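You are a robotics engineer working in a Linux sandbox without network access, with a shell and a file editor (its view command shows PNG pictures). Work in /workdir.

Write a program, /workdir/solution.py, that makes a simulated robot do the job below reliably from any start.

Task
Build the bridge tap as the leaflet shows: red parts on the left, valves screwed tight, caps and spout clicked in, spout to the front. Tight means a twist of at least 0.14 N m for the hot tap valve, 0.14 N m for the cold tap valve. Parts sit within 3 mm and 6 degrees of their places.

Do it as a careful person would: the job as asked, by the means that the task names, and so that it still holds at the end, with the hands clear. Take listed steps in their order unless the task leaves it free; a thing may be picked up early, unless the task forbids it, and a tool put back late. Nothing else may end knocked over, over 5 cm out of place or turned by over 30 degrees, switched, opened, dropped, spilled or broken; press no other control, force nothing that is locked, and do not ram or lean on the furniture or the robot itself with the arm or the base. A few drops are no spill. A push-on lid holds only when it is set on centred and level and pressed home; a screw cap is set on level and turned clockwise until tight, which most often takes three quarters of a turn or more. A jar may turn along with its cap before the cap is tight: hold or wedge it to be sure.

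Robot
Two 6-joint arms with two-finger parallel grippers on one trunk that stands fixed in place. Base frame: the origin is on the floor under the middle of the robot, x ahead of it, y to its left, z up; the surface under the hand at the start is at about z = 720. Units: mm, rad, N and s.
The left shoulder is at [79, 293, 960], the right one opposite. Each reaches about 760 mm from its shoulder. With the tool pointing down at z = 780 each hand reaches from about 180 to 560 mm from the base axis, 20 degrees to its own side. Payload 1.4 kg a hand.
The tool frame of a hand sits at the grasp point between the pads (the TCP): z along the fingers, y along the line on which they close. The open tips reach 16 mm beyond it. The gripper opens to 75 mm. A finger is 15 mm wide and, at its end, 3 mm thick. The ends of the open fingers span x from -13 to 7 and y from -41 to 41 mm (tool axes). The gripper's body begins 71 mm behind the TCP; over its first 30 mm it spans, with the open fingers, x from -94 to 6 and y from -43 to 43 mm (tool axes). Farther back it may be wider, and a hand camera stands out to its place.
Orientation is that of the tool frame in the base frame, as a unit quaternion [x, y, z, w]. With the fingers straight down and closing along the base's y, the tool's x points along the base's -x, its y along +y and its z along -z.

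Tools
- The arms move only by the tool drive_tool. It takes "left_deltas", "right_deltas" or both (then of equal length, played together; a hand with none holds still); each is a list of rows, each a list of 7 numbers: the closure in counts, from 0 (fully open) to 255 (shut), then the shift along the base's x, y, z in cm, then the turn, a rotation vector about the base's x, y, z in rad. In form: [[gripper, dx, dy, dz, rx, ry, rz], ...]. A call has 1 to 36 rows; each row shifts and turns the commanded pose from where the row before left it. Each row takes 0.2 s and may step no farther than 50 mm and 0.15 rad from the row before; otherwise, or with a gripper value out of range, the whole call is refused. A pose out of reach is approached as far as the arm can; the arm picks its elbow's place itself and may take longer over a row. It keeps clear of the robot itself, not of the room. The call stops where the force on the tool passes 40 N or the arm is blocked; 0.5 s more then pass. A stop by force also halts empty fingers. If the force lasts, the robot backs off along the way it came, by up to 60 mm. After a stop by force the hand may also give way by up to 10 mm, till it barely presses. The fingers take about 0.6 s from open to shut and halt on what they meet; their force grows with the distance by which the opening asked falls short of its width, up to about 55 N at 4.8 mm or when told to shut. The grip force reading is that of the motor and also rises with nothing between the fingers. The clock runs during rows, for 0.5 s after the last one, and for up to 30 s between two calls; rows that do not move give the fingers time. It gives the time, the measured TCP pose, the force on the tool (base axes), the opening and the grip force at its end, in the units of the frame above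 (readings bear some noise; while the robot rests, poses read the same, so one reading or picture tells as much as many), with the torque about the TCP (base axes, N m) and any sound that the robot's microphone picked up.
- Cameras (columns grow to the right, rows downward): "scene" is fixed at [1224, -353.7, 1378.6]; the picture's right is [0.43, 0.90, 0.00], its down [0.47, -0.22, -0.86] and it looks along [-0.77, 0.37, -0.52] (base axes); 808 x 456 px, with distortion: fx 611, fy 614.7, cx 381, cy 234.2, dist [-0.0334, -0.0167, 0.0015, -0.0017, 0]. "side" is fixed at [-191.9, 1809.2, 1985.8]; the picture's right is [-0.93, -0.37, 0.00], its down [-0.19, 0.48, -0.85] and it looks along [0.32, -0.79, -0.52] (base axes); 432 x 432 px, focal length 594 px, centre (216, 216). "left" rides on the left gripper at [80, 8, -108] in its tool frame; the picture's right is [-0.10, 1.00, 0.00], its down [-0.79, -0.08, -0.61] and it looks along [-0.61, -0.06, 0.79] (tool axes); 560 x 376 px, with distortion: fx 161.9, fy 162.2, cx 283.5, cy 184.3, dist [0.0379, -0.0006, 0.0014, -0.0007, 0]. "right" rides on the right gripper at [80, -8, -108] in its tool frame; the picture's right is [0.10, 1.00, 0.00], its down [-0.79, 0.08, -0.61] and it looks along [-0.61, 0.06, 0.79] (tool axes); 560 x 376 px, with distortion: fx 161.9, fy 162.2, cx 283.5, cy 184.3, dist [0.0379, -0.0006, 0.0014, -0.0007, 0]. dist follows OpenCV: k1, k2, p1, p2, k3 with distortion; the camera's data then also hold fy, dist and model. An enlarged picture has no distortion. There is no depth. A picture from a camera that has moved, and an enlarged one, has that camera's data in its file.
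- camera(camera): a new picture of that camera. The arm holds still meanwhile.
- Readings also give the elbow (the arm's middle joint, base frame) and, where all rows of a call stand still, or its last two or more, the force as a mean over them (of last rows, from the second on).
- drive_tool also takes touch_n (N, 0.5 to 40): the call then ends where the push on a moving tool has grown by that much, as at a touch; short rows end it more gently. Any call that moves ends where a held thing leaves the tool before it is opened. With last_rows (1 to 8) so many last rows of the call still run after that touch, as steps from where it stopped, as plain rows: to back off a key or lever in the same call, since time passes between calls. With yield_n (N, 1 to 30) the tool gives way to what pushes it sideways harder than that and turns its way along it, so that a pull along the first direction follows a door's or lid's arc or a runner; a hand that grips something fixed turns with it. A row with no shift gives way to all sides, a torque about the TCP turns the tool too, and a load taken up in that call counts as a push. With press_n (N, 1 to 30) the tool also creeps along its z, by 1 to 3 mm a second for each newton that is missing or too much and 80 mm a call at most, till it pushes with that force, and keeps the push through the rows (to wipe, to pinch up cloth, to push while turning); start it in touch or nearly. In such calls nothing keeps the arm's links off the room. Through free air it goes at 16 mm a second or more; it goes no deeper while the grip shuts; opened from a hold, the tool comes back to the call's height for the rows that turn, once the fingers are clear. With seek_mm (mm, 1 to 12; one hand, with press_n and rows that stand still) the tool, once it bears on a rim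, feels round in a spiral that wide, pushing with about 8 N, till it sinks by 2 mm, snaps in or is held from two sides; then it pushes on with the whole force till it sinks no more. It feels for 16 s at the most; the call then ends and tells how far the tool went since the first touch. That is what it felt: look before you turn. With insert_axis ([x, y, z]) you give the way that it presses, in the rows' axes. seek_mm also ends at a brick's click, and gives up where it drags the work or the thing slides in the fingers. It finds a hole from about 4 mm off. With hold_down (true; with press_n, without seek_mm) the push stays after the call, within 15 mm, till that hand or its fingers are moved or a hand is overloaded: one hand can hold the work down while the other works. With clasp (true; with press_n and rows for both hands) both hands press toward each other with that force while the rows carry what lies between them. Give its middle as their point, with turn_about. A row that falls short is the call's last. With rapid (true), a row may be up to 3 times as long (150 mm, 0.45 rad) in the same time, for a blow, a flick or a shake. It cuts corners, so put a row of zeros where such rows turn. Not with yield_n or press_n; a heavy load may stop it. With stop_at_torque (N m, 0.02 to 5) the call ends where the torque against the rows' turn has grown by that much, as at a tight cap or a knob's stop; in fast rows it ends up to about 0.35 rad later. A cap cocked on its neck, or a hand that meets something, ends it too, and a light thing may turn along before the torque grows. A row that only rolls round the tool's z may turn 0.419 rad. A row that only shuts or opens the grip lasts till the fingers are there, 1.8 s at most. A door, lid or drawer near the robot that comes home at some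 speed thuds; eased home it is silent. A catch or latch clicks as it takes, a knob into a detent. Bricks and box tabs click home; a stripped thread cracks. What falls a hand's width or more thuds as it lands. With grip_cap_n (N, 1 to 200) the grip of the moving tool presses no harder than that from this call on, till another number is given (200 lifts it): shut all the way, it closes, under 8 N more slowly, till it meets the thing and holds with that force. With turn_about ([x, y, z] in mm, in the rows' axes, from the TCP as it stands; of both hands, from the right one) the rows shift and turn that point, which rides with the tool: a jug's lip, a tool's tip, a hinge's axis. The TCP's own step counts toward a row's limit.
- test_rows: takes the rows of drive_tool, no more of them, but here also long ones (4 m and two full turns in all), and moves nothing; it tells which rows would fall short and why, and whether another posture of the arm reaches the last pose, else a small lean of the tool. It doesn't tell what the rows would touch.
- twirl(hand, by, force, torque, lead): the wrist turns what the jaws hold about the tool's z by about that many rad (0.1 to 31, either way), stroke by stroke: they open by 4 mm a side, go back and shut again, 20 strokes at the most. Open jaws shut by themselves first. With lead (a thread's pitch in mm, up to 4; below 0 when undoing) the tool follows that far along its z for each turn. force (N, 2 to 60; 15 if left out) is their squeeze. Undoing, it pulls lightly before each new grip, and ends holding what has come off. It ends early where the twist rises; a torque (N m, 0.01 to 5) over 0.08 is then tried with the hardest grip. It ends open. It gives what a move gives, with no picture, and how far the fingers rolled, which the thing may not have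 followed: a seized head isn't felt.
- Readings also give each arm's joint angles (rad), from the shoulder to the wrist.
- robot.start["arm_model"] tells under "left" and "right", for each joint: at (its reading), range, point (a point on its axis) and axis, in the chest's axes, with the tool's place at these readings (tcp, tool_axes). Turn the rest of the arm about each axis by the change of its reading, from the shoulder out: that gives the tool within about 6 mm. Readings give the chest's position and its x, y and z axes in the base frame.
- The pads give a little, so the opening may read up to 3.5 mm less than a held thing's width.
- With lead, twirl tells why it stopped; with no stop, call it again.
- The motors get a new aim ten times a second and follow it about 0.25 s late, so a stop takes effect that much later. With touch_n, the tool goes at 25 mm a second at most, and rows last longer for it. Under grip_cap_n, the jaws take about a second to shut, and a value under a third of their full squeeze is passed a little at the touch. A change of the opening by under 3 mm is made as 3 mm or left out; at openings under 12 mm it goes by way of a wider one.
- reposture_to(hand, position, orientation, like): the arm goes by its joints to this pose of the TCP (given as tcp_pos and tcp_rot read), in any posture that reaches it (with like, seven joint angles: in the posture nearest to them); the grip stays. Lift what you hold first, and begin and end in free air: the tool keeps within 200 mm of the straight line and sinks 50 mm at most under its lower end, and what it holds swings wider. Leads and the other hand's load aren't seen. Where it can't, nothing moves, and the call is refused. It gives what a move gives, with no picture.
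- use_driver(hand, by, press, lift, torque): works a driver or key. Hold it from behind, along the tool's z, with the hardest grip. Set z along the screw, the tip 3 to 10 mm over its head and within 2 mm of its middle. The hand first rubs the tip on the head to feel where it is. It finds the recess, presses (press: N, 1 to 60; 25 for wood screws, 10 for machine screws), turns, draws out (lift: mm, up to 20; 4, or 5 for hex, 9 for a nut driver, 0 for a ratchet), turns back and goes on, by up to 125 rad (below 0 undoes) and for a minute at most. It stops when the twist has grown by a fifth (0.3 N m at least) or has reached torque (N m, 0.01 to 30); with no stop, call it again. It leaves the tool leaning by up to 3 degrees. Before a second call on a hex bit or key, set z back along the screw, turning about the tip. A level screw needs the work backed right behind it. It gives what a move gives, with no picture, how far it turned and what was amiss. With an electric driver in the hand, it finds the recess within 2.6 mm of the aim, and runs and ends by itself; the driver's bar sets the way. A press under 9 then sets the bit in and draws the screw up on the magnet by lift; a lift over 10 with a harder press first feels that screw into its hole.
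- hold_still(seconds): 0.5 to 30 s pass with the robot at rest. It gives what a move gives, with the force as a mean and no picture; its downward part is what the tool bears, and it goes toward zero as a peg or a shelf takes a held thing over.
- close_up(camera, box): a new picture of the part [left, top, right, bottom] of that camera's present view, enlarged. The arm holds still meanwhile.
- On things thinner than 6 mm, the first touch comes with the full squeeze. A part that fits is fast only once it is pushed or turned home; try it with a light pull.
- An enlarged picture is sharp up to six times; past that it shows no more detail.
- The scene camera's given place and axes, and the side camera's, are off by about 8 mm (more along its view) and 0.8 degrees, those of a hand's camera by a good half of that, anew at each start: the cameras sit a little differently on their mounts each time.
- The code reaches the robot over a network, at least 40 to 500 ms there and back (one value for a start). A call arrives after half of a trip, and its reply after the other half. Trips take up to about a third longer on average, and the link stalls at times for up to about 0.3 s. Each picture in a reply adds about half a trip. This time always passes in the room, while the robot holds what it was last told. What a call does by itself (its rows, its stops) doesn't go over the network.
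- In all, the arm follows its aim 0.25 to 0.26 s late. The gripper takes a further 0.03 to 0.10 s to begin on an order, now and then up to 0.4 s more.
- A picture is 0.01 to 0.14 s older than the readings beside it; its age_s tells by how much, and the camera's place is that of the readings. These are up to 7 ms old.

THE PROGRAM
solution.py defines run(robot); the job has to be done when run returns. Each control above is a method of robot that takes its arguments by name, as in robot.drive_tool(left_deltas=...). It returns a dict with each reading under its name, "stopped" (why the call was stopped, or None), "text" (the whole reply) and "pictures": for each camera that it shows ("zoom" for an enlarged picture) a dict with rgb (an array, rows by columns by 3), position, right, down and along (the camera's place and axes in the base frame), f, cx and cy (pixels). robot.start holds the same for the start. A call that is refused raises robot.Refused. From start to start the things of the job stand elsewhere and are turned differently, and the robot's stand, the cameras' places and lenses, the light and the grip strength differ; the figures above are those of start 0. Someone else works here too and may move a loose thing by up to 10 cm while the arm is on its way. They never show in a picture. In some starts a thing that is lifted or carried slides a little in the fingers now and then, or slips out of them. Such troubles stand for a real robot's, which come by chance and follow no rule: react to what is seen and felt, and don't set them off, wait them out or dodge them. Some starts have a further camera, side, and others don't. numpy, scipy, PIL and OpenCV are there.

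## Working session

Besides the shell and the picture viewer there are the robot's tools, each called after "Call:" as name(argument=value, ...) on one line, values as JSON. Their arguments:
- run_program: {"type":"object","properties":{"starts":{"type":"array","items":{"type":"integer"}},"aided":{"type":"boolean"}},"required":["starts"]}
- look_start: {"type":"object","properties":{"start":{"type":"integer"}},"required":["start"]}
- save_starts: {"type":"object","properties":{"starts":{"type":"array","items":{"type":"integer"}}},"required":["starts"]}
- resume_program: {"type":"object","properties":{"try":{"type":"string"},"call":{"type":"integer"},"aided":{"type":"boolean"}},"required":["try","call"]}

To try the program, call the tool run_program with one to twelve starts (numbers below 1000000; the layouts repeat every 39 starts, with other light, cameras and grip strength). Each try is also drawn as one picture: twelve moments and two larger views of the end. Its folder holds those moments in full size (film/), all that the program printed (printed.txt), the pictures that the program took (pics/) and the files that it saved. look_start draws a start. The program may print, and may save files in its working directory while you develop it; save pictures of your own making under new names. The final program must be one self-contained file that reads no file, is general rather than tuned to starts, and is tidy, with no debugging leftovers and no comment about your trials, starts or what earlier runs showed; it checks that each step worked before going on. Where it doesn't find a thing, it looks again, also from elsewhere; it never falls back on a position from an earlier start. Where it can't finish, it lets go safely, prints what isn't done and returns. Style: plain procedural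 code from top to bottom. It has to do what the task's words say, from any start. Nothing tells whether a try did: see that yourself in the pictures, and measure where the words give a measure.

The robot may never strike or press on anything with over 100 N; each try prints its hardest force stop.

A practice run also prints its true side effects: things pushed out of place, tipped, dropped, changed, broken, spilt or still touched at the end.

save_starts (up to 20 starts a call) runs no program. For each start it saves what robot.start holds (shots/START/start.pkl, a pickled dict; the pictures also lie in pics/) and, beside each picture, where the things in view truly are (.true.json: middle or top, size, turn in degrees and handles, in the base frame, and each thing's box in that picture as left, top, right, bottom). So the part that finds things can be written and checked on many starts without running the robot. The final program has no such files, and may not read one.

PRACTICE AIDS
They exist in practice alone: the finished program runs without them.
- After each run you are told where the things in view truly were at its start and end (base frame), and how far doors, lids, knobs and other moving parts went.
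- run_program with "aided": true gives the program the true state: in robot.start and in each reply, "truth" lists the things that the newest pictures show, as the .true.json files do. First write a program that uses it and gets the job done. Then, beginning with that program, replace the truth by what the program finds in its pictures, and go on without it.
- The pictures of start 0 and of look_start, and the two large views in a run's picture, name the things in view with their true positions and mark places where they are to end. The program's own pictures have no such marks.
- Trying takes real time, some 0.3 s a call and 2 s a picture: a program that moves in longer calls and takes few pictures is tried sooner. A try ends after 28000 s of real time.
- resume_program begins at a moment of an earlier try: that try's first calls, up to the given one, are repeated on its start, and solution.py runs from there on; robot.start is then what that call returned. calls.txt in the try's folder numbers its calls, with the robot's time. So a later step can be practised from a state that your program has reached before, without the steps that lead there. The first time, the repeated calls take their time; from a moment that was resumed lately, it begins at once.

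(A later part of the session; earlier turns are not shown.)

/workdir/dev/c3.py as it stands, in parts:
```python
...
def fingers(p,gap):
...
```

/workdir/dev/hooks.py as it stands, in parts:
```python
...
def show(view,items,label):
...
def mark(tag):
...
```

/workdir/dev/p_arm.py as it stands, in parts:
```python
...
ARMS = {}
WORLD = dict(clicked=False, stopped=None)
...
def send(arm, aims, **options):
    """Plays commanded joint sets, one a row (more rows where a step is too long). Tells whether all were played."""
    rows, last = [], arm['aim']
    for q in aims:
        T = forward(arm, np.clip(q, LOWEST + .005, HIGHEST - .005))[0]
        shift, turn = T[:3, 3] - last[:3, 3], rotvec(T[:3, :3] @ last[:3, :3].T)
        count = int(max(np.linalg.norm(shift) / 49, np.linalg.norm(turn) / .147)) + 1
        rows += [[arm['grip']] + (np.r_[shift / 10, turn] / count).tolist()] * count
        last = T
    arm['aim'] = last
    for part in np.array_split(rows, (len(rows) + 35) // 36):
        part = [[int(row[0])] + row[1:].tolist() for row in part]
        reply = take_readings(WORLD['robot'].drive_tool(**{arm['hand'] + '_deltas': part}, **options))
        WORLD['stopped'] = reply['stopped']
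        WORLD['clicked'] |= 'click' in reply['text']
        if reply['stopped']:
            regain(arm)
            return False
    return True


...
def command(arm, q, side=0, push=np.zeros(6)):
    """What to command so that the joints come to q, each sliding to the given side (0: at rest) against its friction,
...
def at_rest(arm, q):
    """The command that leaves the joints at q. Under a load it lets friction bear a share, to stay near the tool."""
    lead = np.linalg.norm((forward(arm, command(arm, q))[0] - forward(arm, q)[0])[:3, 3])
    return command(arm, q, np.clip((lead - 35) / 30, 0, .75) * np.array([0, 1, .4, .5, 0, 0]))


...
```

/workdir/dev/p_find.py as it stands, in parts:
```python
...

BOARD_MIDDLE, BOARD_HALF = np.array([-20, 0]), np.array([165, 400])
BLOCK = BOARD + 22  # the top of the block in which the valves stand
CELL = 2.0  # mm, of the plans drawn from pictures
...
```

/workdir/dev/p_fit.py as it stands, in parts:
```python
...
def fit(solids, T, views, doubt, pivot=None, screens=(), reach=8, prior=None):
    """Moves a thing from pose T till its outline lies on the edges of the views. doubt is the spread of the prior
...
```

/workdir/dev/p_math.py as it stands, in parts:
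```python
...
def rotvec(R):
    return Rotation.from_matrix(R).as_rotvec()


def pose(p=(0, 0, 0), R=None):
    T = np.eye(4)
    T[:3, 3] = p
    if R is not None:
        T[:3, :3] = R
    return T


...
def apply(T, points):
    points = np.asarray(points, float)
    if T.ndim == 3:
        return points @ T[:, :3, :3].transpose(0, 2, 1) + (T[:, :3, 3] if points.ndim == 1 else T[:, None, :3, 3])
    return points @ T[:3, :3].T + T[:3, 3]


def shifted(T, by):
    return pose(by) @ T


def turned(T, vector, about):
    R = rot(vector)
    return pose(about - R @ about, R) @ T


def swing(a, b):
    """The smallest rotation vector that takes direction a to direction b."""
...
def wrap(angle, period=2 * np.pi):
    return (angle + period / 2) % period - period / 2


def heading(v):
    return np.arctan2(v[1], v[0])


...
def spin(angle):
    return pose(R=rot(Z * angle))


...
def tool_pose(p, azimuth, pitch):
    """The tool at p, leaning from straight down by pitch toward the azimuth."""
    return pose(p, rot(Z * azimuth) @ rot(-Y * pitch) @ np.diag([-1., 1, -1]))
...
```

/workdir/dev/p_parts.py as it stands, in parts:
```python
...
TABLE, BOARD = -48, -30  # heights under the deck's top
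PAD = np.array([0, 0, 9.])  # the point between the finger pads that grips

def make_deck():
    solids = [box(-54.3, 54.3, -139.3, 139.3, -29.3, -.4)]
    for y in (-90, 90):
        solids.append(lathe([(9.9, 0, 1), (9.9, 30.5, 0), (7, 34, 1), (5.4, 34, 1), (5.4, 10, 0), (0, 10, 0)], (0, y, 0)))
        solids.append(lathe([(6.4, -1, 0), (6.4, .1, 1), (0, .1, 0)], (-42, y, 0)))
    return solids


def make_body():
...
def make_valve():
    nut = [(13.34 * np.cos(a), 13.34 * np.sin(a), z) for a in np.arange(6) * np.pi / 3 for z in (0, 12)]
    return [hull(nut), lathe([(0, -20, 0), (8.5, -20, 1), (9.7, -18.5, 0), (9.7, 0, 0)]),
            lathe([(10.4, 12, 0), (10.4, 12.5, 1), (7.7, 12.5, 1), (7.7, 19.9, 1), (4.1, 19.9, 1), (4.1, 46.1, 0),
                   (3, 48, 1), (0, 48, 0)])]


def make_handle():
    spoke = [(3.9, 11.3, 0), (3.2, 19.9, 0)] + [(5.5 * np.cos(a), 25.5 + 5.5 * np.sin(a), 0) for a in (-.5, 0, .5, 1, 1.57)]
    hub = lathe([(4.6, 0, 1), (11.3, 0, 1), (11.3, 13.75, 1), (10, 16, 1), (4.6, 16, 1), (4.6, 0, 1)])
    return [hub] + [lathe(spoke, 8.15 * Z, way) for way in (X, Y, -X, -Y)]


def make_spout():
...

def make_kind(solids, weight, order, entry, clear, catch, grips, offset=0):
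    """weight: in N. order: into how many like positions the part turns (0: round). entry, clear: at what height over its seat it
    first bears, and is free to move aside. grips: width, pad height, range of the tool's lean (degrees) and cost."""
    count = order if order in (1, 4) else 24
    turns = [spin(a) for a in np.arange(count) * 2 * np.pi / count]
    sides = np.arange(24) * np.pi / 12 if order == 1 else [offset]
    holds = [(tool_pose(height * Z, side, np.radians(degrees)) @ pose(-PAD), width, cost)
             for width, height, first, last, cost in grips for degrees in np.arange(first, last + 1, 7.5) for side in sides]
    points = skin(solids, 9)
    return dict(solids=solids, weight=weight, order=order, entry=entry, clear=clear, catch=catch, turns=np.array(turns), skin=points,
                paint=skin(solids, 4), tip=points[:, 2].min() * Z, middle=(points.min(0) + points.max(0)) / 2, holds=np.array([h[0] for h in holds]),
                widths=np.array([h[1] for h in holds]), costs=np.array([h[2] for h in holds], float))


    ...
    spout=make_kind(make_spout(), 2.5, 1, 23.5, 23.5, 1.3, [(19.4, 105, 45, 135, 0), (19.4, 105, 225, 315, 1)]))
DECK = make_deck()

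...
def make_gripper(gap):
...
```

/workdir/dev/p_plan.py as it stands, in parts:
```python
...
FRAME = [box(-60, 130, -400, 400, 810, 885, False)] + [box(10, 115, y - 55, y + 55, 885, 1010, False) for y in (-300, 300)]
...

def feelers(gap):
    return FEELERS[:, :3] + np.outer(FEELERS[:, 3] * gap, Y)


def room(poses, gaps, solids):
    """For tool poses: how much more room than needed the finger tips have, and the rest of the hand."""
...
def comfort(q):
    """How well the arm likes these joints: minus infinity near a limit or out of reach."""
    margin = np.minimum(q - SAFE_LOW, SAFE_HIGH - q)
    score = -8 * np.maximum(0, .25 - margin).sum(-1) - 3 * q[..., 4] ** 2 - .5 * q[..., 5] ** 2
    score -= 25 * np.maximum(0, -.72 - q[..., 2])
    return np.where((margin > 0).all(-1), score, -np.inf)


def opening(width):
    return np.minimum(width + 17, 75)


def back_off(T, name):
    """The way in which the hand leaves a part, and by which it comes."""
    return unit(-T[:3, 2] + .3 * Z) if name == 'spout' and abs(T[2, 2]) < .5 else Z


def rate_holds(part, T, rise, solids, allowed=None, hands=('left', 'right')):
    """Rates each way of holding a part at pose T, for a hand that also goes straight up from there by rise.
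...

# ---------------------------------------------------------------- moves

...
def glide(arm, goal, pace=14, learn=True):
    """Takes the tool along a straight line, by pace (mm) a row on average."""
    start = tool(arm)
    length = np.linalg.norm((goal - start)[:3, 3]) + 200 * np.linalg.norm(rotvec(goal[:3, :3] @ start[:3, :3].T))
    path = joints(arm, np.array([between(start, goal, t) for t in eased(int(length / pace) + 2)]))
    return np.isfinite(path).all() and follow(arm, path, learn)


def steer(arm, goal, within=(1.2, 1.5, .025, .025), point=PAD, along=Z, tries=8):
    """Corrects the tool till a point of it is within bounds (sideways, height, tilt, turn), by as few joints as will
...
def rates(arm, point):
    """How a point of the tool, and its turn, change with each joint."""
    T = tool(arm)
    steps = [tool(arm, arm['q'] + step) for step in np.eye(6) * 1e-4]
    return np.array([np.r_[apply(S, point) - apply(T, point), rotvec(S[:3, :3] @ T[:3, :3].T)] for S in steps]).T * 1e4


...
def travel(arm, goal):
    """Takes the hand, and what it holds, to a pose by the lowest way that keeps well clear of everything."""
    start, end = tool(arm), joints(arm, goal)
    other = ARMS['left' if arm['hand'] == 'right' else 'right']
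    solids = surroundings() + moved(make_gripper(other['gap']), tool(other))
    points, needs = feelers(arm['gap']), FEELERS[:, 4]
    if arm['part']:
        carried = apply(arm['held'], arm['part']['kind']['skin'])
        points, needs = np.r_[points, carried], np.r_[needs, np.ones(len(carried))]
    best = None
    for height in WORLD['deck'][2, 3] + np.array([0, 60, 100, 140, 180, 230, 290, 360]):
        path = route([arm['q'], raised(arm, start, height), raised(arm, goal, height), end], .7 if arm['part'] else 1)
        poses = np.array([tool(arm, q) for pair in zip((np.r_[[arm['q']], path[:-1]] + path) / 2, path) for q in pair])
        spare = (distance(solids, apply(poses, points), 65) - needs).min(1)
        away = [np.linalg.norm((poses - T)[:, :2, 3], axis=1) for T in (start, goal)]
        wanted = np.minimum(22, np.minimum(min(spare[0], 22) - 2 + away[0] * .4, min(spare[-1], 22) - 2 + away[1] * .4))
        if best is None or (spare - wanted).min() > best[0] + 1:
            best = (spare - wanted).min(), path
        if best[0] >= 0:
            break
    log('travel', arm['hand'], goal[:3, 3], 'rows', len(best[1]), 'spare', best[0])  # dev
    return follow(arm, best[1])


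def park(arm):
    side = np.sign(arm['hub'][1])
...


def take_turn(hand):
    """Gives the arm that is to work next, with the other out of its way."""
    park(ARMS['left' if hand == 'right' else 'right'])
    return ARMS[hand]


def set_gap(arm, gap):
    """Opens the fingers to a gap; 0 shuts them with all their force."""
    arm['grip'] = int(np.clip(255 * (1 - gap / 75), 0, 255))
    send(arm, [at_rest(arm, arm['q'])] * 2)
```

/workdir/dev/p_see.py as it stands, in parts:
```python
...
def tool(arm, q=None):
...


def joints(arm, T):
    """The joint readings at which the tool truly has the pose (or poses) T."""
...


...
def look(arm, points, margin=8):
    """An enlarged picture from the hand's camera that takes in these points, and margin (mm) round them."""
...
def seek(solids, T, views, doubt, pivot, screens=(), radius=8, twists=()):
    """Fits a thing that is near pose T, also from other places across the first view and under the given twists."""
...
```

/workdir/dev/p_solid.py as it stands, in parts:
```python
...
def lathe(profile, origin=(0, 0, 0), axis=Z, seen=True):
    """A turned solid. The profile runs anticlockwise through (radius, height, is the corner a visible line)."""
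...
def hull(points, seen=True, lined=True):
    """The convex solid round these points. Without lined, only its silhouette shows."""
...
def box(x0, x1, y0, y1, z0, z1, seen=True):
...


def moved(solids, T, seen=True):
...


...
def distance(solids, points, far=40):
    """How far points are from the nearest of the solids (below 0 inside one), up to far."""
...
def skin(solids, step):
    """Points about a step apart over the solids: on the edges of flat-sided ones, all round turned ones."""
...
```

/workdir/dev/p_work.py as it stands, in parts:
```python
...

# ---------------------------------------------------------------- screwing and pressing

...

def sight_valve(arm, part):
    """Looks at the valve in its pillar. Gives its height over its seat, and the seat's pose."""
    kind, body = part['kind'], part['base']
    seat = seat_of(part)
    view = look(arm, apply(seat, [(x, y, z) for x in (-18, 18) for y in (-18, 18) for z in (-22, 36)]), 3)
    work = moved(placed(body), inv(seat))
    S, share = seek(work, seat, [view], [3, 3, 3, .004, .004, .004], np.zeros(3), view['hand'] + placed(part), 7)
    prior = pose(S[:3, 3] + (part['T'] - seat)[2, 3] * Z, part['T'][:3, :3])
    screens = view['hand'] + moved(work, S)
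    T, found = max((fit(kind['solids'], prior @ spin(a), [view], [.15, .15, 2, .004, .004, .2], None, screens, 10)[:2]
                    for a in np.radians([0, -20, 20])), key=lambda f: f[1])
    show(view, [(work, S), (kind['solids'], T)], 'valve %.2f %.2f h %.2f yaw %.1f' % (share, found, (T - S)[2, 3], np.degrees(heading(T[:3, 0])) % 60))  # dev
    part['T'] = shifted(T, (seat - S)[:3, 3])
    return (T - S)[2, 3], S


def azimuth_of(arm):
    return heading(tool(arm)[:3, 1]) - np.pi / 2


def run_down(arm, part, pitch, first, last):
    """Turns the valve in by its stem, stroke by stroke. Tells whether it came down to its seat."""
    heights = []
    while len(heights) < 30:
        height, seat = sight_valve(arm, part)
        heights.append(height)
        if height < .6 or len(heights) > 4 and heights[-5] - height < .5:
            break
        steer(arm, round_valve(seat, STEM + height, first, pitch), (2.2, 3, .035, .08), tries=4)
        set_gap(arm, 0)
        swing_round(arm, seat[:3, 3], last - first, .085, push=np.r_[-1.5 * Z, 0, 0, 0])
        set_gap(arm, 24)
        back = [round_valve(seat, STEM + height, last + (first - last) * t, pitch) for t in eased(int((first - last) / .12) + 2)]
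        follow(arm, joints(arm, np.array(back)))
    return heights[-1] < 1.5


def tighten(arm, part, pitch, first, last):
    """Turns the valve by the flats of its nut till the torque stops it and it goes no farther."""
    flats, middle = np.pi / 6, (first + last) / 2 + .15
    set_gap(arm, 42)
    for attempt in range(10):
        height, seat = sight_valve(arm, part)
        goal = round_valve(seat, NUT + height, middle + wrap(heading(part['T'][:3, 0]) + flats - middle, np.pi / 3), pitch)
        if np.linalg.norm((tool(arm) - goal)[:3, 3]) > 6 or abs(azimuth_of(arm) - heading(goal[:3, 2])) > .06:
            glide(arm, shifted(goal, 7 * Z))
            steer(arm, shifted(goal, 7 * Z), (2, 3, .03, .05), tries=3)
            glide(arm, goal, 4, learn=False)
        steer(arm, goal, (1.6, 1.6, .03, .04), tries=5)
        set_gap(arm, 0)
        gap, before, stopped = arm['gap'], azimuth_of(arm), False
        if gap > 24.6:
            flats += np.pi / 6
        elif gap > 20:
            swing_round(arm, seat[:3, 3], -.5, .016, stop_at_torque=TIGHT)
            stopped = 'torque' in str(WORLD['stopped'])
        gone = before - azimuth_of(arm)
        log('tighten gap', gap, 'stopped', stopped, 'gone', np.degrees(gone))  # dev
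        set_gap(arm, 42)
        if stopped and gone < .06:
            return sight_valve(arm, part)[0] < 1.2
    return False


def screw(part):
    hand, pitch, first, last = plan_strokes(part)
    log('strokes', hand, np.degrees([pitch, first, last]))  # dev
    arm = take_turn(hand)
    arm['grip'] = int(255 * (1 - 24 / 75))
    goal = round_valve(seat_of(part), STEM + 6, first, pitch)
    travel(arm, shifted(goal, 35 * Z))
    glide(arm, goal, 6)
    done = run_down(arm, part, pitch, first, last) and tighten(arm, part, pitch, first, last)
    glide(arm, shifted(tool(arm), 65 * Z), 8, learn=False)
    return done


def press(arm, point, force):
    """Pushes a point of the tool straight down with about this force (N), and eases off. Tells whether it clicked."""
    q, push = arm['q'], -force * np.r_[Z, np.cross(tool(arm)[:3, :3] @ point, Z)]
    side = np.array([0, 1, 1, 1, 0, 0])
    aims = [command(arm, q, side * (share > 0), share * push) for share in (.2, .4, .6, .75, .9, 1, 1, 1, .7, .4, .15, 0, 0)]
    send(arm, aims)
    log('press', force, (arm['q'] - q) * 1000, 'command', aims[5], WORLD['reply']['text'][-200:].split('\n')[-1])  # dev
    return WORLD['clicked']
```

```bash
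cd /workdir/dev; mkdir -p old; cp p_*.py old/; python3 - <<'E'
import re
# ---- parts
s=open('p_parts.py').read()
i=s.index('def make_kind(');j=s.index('DECK = make_deck()')
s=s[:i]+'''def make_kind(solids, weight, order, entry, clear, catch, grips):
    """weight: in N. order: into how many like positions the part turns (0: round). entry, clear: at what height over
    its seat it first bears, and is free to move aside. catch: how far off it still enters. grips: the width, the
    pads' height (or the frame of the tube that they take), and the range of the tool's lean in degrees."""
    count = order if order in (1, 4) else 24
    turns = [spin(a) for a in np.arange(count) * 2 * np.pi / count]
    sides = np.arange(24) * np.pi / 12 if order == 1 else [np.pi / 4]
    holds = [((at if np.ndim(at) else pose(at * Z)) @ tool_pose(0 * Z, side, np.radians(degrees)) @ pose(-PAD), width)
             for width, at, first, last in grips for degrees in np.arange(first, last + 1, 7.5) for side in sides]
    points = skin(solids, 9)
    return dict(solids=solids, weight=weight, order=order, entry=entry, clear=clear, catch=catch, skin=points,
                paint=skin(solids, 4), tip=points[:, 2].min() * Z, middle=(points.min(0) + points.max(0)) / 2,
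                centre=points.mean(0), turns=np.array(turns), holds=np.array([h[0] for h in holds]),
                widths=np.array([h[1] for h in holds]))


FLANGE = [(10.9, 0, 1), (27, 0, 1), (27, 7.85, 1), (22, 10.1, 0), (16, 12, 0), (10.9, 12, 1), (10.9, 0, 1)]
SHROUD = [(14.2, 0, 1), (18.5, 0, 1), (18.5, 12.4, 0), (16.9, 17, 0), (12.2, 24, 1), (8.4, 24, 1), (8.4, 14, 1),
          (14.2, 14, 1), (14.2, 0, 1)]
CAP = [(0, 0, 0), (11, 0, 1), (11, 9.1, 0), (9.1, 10.3, 0), (8.8, 10.3, 1), (5.4, 11.6, 0), (0, 12.2, 0)]
BUSH = [(10.2, 0, 1), (11, 0, 1), (12.6, 1.5, 0), (12.6, 26, 1), (16, 26, 1), (16, 35, 1), (10.2, 35, 1), (10.2, 0, 1)]
NECK = pose([-60, 0, 203.5], rot(Y * np.pi / 2))

KINDS = dict(
    flange=make_kind([lathe(FLANGE)], .5, 0, 34, 34, 3.5, [(54, 11.3, -45, 67.5), (54, 1, 112.5, 225)]),
    body=make_kind(make_body(), 5.7, 1, 22, 22, 3, [(35, 63, -112.5, 112.5)]),
    valve=make_kind(make_valve(), .7, 6, 20, 20, 1.7, [(8.2, 33, -120, 120), (19.4, -10, 75, 285)]),
    shroud=make_kind([lathe(SHROUD)], .3, 0, 12, 48, 1.4,
                     [(37, 11.8, -45, 67.5), (37, 6, 75, 105), (37, 3, 112.5, 225), (37, 6, 232.5, 307.5)]),
    handle=make_kind(make_handle(), .4, 4, 24, 24, 1.6, [(22.6, 16, -45, 67.5)]),
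    cap=make_kind([lathe(CAP)], .1, 0, 7.2, 8, 1.4,
                  [(22, 11.3, -45, 67.5), (22, 5, 75, 105), (22, 1, 112.5, 225), (22, 5, 232.5, 307.5)]),
    bush=make_kind([lathe(BUSH)], .3, 0, 26, 26, 1.6, [(32, 37, -45, 67.5), (25.2, 10, 75, 307.5)]),
    spout=make_kind(make_spout(), 2.5, 1, 23.5, 23.5, 1.3,
                    [(19.4, 76, 52.5, 120), (19.4, 92, 45, 75), (19.4, 108, 37.5, 60), (19.4, 120, 52.5, 127.5),
                     (19.4, 120, 232.5, 307.5), (19.4, NECK, 75, 105), (19.4, NECK, 255, 285)]))
'''+s[j:]
s=s.replace("PAD = np.array","BOARD_MIDDLE, BOARD_HALF = np.array([-20, 0]), np.array([165, 400])\nPAD = np.array")
open('p_parts.py','w').write(s)

s=open('p_arm.py').read()
s=s.replace("WORLD['clicked'] |= 'click' in reply['text']","WORLD['clicked'] |= any(word in line for line in reply['text'].split('\\n') if 'heard' in line\n                                for word in ('snap', 'click'))")
open('p_arm.py','w').write(s)

# ---- plan
s=open('p_plan.py').read()
i=s.index('BENCH = ');j=s.index('def feelers(')
s=s[:i]+'''CLEATS = box(-66, 66, -151, 151, BOARD - 10, BOARD + 10, False)
BENCH = [box(-900, 900, -1200, 1200, TABLE - 60, TABLE, False), box(-185, 145, -400, 400, TABLE - 20, BOARD, False),
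         hull([(x + (z + 48) * .2, y, z) for x in (175, 400) for y in (-700, 700) for z in (-48, 260)], False)]
RISE = 50


def placed(part):
    return moved(part['kind']['solids'], part['T'])


def things(*but):
    """What stands on the bench and the deck, but for the given parts and those that are held."""
    solids = moved(DECK[1:], WORLD['deck']) + WORLD['rests']
    for part in WORLD['parts']:
        if part['T'] is not None and not any(part is other for other in but + tuple(a['part'] for a in ARMS.values())):
            solids = solids + placed(part)
    return solids


def deck_block():
    return moved([DECK[0], CLEATS], WORLD['deck'])


def surroundings(*but):
    """All that a hand must keep off."""
    return FRAME + moved(BENCH, WORLD['deck']) + deck_block() + things(*but)


def partner(arm):
    return ARMS['left' if arm['hand'] == 'right' else 'right']


def hand_solids(arm):
    return moved(make_gripper(arm['gap']), tool(arm), False)


'''+s[j:]
i=s.index('def back_off(');j=s.index('# ---------------------------------------------------------------- moves')
s=s[:i]+'''def rate_holds(part, T, rise, solids, allowed=True):
    """Rates each way of holding a part at pose T (0 at best), for a hand that also goes straight up from there by
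    rise. Gives the scores and the tool's poses, each by hand and hold. Without solids, only the reach counts."""
    kind = part['kind']
    poses = (T @ kind['turns'])[None] @ kind['holds'][:, None]
    lever = np.cross(apply(T, kind['centre']) - poses[..., :3, 3] - poses[..., :3, :3] @ PAD, Z)
    strain = kind['weight'] * (np.abs((lever * poses[..., :3, 1]).sum(-1)) / 40 + .5 * np.hypot(*poses[..., :2, 2].T).T)
    allowed = np.broadcast_to(allowed, (2, len(poses)))
    scores = np.full((2,) + poses.shape[:2], -np.inf)
    for arm, score, some in zip(ARMS.values(), scores, allowed):
        score[some] = np.minimum(*(comfort(joints(arm, shifted(poses[some], h * Z))) for h in (0, rise))) - strain[some]
        spare = np.full(score.shape, 10.)
        for height in (0, .3 * rise, rise) if solids else ():
            k = np.nonzero(score > -30)
            if len(k[0]):
                tips, rest = room(shifted(poses[k], height * Z), opening(kind['widths'][k[0]]) + 3,
                                  solids + moved(kind['solids'], T))
                spare[k] = np.minimum(spare[k], rest)
                score[k] = np.where((tips > 0) & (rest > 0), score[k], -np.inf)
        k = np.nonzero(score > -30)
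        if solids and len(k[0]):
            eyes, aim = apply(shifted(poses[k], .8 * rise * Z), arm['lens'][:3, 3]), apply(poses[k], PAD)
            lines = eyes[:, None] + np.linspace(.1, .75, 8)[:, None] * (aim - eyes)[:, None]
            score[k] -= .5 * (10 - np.maximum(0, distance(solids, lines, 10).min(1)))
        score[:] = np.where(score > -30, score + 6 * np.sqrt(np.maximum(spare, 0) / 10) - 6, -np.inf)
    return scores.max(2), poses[np.arange(len(poses)), scores.argmax(2)]


'''+s[j:]
s=s.replace('''    other = ARMS['left' if arm['hand'] == 'right' else 'right']
    solids = surroundings() + moved(make_gripper(other['gap']), tool(other))
''','''    solids = surroundings() + hand_solids(partner(arm))
''')
s=s.replace("    park(ARMS['left' if hand == 'right' else 'right'])\n","    park(partner(ARMS[hand]))\n")
s=s.replace('''def set_gap(arm, gap):
    """Opens the fingers to a gap; 0 shuts them with all their force."""
    arm['grip'] = int(np.clip(255 * (1 - gap / 75), 0, 255))
''','''def counts(gap):
    return int(np.clip(255 * (1 - gap / 75), 0, 255))


def set_gap(arm, gap):
    """Opens the fingers to a gap; 0 shuts them with all their force."""
    arm['grip'] = counts(gap)
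''')
open('p_plan.py','w').write(s)
E
cat > p_hold.py <<'E'
from p_plan import *

# ---------------------------------------------------------------- picking up and letting go

def is_level(T):
    return abs(T[2, 2]) > .9988


def levelled(T, middle):
    return turned(T, swing(T[:3, 2], Z * T[2, 2]), apply(T, middle))


def sight_part(arm, part, radius):
    """Looks at a loose part from where the hand is, and corrects its pose. Tells whether it is there."""
    kind, T = part['kind'], part['T']
    view = look(arm, apply(T, kind['skin']), radius + 2)
    tilt = .008 if is_level(T) and kind['order'] != 1 else .08
    twists = [T[:3, 2] * a * (3 if kind['order'] == 6 else 1) for a in (-.12, .12)] if kind['order'] > 1 else []
    screens = view['hand'] + hand_solids(partner(arm)) + things(part)
    T, share = seek(kind['solids'], T, [view], [5, 5, 4, tilt, tilt, .1], kind['middle'], screens, radius, twists)
    show(view, [(kind['solids'], T)], '%s %.2f %s' % (part['name'], share, apply(T, kind['middle']) - apply(part['T'], kind['middle'])))  # dev
    if share > .38:
        part['T'] = T
    return share > .38


def holding(arm):
    """Tells whether the part is still between the fingers. If not, its place is no longer known."""
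    if arm['part'] and abs(arm['gap'] - arm['width'] + 1) > 5:
        log('LOST', arm['part']['name'], arm['gap'])  # dev
        arm['part']['T'] = arm['part'] = arm['load'] = None
    return arm['part'] is not None


def grasp(arm, part, goal, width, way=Z):
    """Comes to a part from the side of way, with the tool at about this pose, and grips it. Tells whether it has it."""
    hold = inv(part['T']) @ goal
    arm['grip'], arm['width'] = counts(opening(width)), width
    travel(arm, shifted(goal, RISE * way))
    for radius in (20, 8):
        before = part['T']
        if not sight_part(arm, part, radius):
            part['T'] = None
            return False
        if not part['kind']['order'] in (1, 4):
            part['T'] = nearest_like(part['kind'], part['T'], before)
        goal = part['T'] @ hold
        if radius == 20:
            glide(arm, shifted(goal, 24 * way))
            steer(arm, shifted(goal, 24 * way), (2.5, 4, .03, .045), tries=3)
    glide(arm, shifted(goal, way), 6, learn=False)
    steer(arm, goal, (1.4, 1.4, .03, .045), tries=5)
    held = inv(tool(arm)) @ part['T']
    set_gap(arm, 0)
    log('gripped', part['name'], arm['gap'], width)  # dev
    if abs(arm['gap'] - width + 1) > 4:
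        set_gap(arm, opening(width))
        glide(arm, shifted(tool(arm), RISE * way), 8, learn=False)
        return False
    arm['part'], arm['held'] = part, shifted(held, -Y * apply(held, apply(hold, PAD))[1])
    arm['load'] = part['kind']['weight'], apply(held, part['kind']['centre'])
    return True


def pick(arm, part, goal, width):
    if grasp(arm, part, goal, width):
        glide(arm, shifted(tool(arm), RISE * Z), 8, learn=False)
    return holding(arm)


def carried(arm):
    return tool(arm) @ arm['held']


def sight_held(arm, view, screens):
    """Corrects the pose of the part in the hand. Gives the share of its outline that was found."""
    kind, held = arm['part']['kind'], arm['held']
    back = inv(view['tool'])
    own, screens = dict(view, T=back @ view['T']), moved(view['hand'] + screens, back)
    pivot = apply(inv(held), PAD)
    held, share, _ = fit(kind['solids'], held, [own], [1.5, .5, 1.5, .015, .03, .015], pivot, screens, 12)
    if share < .5:
        other, better = seek(kind['solids'], held, [own], [3, 1, 3, .03, .15, .03], pivot, screens, 12,
                             [Y * a for a in (-.45, -.3, -.15, .15, .3, .45)])
        if better > share + .06:
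            held, share = other, better
    arm['held'] = held
    return share


def check_hold(arm):
    """Looks at how the part sits in the fingers. Tells whether the hand still has it."""
    if holding(arm):
        view = look(arm, apply(carried(arm), arm['part']['kind']['skin']))
        share = sight_held(arm, view, things())
        show(view, [(arm['part']['kind']['solids'], carried(arm))], 'hold %.2f %s' % (share, arm['held'][:3, 3].round(1)))  # dev
    return holding(arm)


def let_go(arm, way=Z):
    """Opens the fingers and draws the hand back."""
    arm['part']['T'] = carried(arm)
    arm['part'] = arm['load'] = None
    send(arm, [at_rest(arm, arm['q'])])
    set_gap(arm, opening(arm['width']))
    glide(arm, shifted(tool(arm), RISE * way), 8, learn=False)


def sink(arm, depth):
    """Lets the shoulder alone take the held part down, so that friction keeps the other joints where they are."""
    shoulder = np.eye(6)[1] * depth / -rates(arm, apply(arm['held'], arm['part']['kind']['tip']))[2, 1]
    send(arm, [command(arm, arm['q'] + shoulder * t, np.array([0, 1, 0, .3, 0, 0])) for t in (.3, .6, 1, 1)])


def put_down(arm, part, stand, goal):
    """Sets the held part down at the pose stand. goal is about where the tool ends."""
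    travel(arm, shifted(goal, RISE * Z))
    if check_hold(arm):
        goal = nearest_like(part['kind'], stand, carried(arm)) @ inv(arm['held'])
        glide(arm, shifted(goal, 10 * Z), 8)
        steer(arm, shifted(goal, 8 * Z), (5, 4, .03, .08), tries=3)
        sink(arm, (tool(arm) - goal)[2, 3] + 6)
    if holding(arm):
        let_go(arm)
        if not sight_part(arm, part, 20):
            part['T'] = None


# ---------------------------------------------------------------- putting in place

def seat_of(part):
    return (part['base']['T'] if part['base'] else WORLD['deck']) @ part['seat']


def nearest_like(kind, seat, T):
    """Of the poses that come to the same as the seat, the one nearest to T."""
    own = inv(seat) @ T
    angle = heading((rot(swing(own[:3, 2], Z)) @ own[:3, :3])[:, 0])
    return seat @ spin(angle - wrap(angle, 2 * np.pi / kind['order']) if kind['order'] in (1, 4) else angle)


def work_under(part):
    """The seated parts that show where a part's seat is, and their solids in the seat's frame."""
    under = [p for p in WORLD['parts'] if p['seated'] and p is not part and (p is part['base'] or p['base'] is part['base'])]
    solids = [s for p in under for s in placed(p)] + ([] if part['base'] else moved(DECK, WORLD['deck']))
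    return under, moved(solids, inv(seat_of(part)))


def find_work(view, part, seat, screens, doubt):
    """The pose of a part's seat in a picture. If the work has been pushed aside, all of it is moved along."""
    under, work = work_under(part)
    screens = screens + things(part, *under)[len(DECK) - 1:]
    T, share = seek(work, seat, [view], [doubt] * 3 + [.004] * 3, np.zeros(3), screens, 2 * doubt)
    if share < .3:
        other, better = seek(work, seat, [view], [5, 5, 5, .004, .004, .02], np.zeros(3), screens, 30)
        if better > share + .08:
            T, share = other, better
    off = (T - seat_of(part))[:3, 3] * [1, 1, 0]
    if share > .35 and np.linalg.norm(off) > 8:
        log('WORK MOVED', off)  # dev
        WORLD['deck'] = shifted(WORLD['deck'], off)
        for p in WORLD['parts']:
            p['T'] = shifted(p['T'], off) if p['seated'] else p['T']
    view['share'] = share  # dev
    return T


def sight_seat(arm, part, seat, doubt):
    """One picture of the held part and the work under it. Corrects the part's pose in the hand; gives the seat's."""
    kind = part['kind']
    near = kind['skin'][kind['skin'][:, 2] < 72]
    view = look(arm, np.r_[apply(carried(arm), near), apply(shifted(seat, -12 * Z), near)], 6)
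    held = sight_held(arm, view, moved(work_under(part)[1], seat))
    T = find_work(view, part, seat, view['hand'] + moved(kind['solids'], carried(arm)), doubt)
    show(view, [(work_under(part)[1], T), (kind['solids'], carried(arm))], 'seat %.2f %s held %.2f %s at %s' % (view['share'], (T - seat)[:3, 3].round(1), held, arm['held'][:3, 3].round(1), (inv(T) @ carried(arm))[:3, 3].round(1)))  # dev
    return T


def sight_seated(arm, part):
    """Looks at a part that was left on its seat. Gives its height over the seat, the seat's pose and the share of its
    outline found."""
    kind, seat = part['kind'], seat_of(part)
    near = kind['skin'][kind['skin'][:, 2] < 72]
    view = look(arm, np.r_[apply(seat, near), apply(shifted(seat, -20 * Z), near)], 8)
    S = find_work(view, part, seat, view['hand'] + placed(part), 3)
    prior = shifted(part['T'], (S - seat)[:3, 3])
    screens = view['hand'] + moved(work_under(part)[1], S)
    play, turns = (.15, [0, -20, 20]) if kind['order'] == 6 else (.6, [0, -10, 10] if kind['order'] == 4 else [0])
    T, share = max((fit(kind['solids'], prior @ spin(a), [view], [play, play, 2, .004, .004, .2], None, screens, 10)[:2]
                    for a in np.radians(turns)), key=lambda f: f[1])
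    show(view, [(work_under(part)[1], S), (kind['solids'], T)], 'seated %.2f %.2f %s yaw %.1f' % (view['share'], share, (inv(S) @ T)[:3, 3].round(1), np.degrees(heading((inv(S) @ T)[:3, 0]))))  # dev
    height = (T - S)[2, 3]
    part['T'] = seat_of(part) @ pose(height * Z) @ spin(heading((inv(S) @ T)[:3, 0]))
    return height, S, share


def height_over(arm, seat):
    return (inv(seat) @ carried(arm))[2, 3]


def line_up(arm, part, seat):
    """Brings the held part just over where it enters, guided by pictures. Gives the seat as last seen, or None."""
    kind = part['kind']
    turn = .006 if part['name'] == 'body' else .03 if kind['order'] in (1, 4) else .2
    hover = 6 + .6 * kind['weight']
    for attempt in range(18):
        if not holding(arm):
            break
        seat = sight_seat(arm, part, seat, 1.5 if attempt else 4)
        now = carried(arm)
        entry = shifted(nearest_like(kind, seat, now), kind['entry'] * seat[:3, 2])
        tip = apply(arm['held'], kind['tip'])
        way = rates(arm, tip)[:3, 1]
        way = way / -way[2]
        off = apply(now, kind['tip']) - apply(entry, kind['tip'])
        aside, askew = np.linalg.norm(off + way * off[2]), np.abs(rotvec(entry[:3, :3] @ now[:3, :3].T))
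        log('line up', attempt, 'off', (off + way * off[2])[:2], off[2], 'tilt', rotvec(entry[:3, :3] @ now[:3, :3].T) * 57.3)  # dev
        slack = 1 + .07 * attempt
        if aside < .4 * kind['catch'] * slack and off[2] < hover + 5 and (askew < slack * np.array([.03, .03, 1.5 * turn])).all():
            return seat
        goal = shifted(entry, -hover * way) @ inv(arm['held'])
        if not np.isfinite(joints(arm, goal)).all():
            break
        if off[2] < 0 and aside > kind['catch']:
            glide(arm, shifted(tool(arm), (10 - off[2]) * Z), 6, learn=False)
        elif off[2] > hover + 7:
            steer(arm, shifted(goal, (off[2] - hover) * Z), (2, 5, .03, 2 * turn), tip, tries=2)
            glide(arm, goal, 6)
        steer(arm, goal, (kind['catch'] * .35, 3.5, .024, turn), tip, way, 3)


def press(arm, depth, force, circle=0):
    """Pushes the held part straight down by up to depth (mm) with about this force (N), and eases off. With circle
    (mm) the wrist meanwhile takes it round in a widening spiral."""
    tip = apply(arm['held'], arm['part']['kind']['tip'])
    J = rates(arm, tip)
    down = np.linalg.solve(J, np.r_[-depth * Z, 0, 0, 0])
    push, side = -force * np.r_[Z, np.cross(tool(arm)[:3, :3] @ tip, Z)], np.array([0, 1, 1, 1, 0, 0.])
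    ramp = np.linspace(0, 1, 3 + int(force / 8))[1:]
    aims = [command(arm, arm['q'] + down * share, side, share * push) for share in np.r_[ramp, 1, 1]]
    for t in np.linspace(0, 1, 16) if circle else ():
        way = np.array([np.cos(4 * np.pi * t), np.sin(4 * np.pi * t)])
        wrist, shake = np.zeros(6), side.copy()
        wrist[3:5] = np.linalg.solve(J[:2, 3:5], way)
        shake[3:5] = np.clip(2 * wrist[3:5] * np.linalg.norm(J[:2, 3:5], axis=0), -1, 1)
        aims.append(command(arm, arm['q'] + down + wrist * circle * (.4 + .6 * t), shake, push))
    aims += [command(arm, arm['q'] + down, 0, share * push) for share in np.r_[ramp[-2::-1], 0, 0]]
    log('press', depth, force, circle)  # dev
    send(arm, aims)


def enter(arm, part, seat):
    """Lowers the lined-up part into its seat's mouth. Gives the seat as last seen, or None if it did not go in."""
    inside = part['kind']['entry'] - 3.3
    sink(arm, height_over(arm, seat) - inside + 3.7)
    for force, circle in ((3, 1), (5, 2), (0, 0)):
        if not holding(arm):
            break
        seat = sight_seat(arm, part, seat, 2.5)
        if height_over(arm, seat) < inside:
            return seat
        if force:
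            press(arm, 3, force, circle)


def push_home(arm, part, seat):
    """Takes the entered part down its seat, with no more force than it needs. Tells whether it is home."""
    sort = part['sort']
    rest = THREAD if sort == 'valve' else 0
    if height_over(arm, seat) > rest + 7:
        glide(arm, shifted(nearest_like(part['kind'], seat, carried(arm)), (rest + 2) * Z) @ inv(arm['held']), 3.5, False)
    sink(arm, min(height_over(arm, seat) - rest, 6) + 4)
    forces = (10, 16, 22, 28, 34, 40, 46, 46) if sort in ('cap', 'bush', 'spout') else (3, 5, 8, 12, 18)
    for attempt, force in enumerate(forces + (0,)):
        if not holding(arm):
            break
        seat = sight_seat(arm, part, seat, 3)
        height = height_over(arm, seat) - rest
        if sort in ('cap', 'spout') and (WORLD['clicked'] and height < 2 or not force and height < .8):
            return True
        if sort not in ('cap', 'spout') and height < (2 if sort == 'valve' or attempt > 2 else 1):
            return True
        if force:
            press(arm, np.clip(height, 0, 8) + 1, force, 1.2 * (height > 3.5 and force < 20))
    return False


THREAD = 5.5  # how high over its seat a valve rests on its thread


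def insert(arm, part, goal):
    """Carries the held part over its seat and puts it in. goal is about where the tool ends."""
    kind = part['kind']
    travel(arm, shifted(goal, (kind['clear'] + 18) * Z))
    WORLD['clicked'] = False
    for attempt in range(4):
        seat = line_up(arm, part, seat_of(part))
        mark('lined ' + part['name'])  # dev
        if seat is None:
            break
        seat = enter(arm, part, seat)
        if seat is not None and push_home(arm, part, seat):
            return True
        if holding(arm):
            glide(arm, shifted(tool(arm), (kind['entry'] + 10 - height_over(arm, seat_of(part))) * Z), 5, learn=False)
    if holding(arm):
        glide(arm, shifted(tool(arm), (kind['clear'] + 18 - height_over(arm, seat_of(part))) * Z), 6, learn=False)
    return False
E
python3 - <<'E'
s=open('/workdir/dev/p_work.py').read()
i=s.index('def sight_valve(');j=s.index('def azimuth_of(')
s=s[:i]+s[j:]
s=s.replace("height, seat = sight_valve(arm, part)","height, seat, _ = sight_seated(arm, part)").replace("sight_valve(arm, part)[0]","sight_seated(arm, part)[0]")
s=s.replace("int(255 * (1 - 24 / 75))","counts(24)")
s=s[:s.index('def press(')].rstrip()+'\n'
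s=s.replace("screwing and pressing","screwing")
open('/workdir/dev/p_work.py','w').write(s)
E
```

```text
(no output)
```

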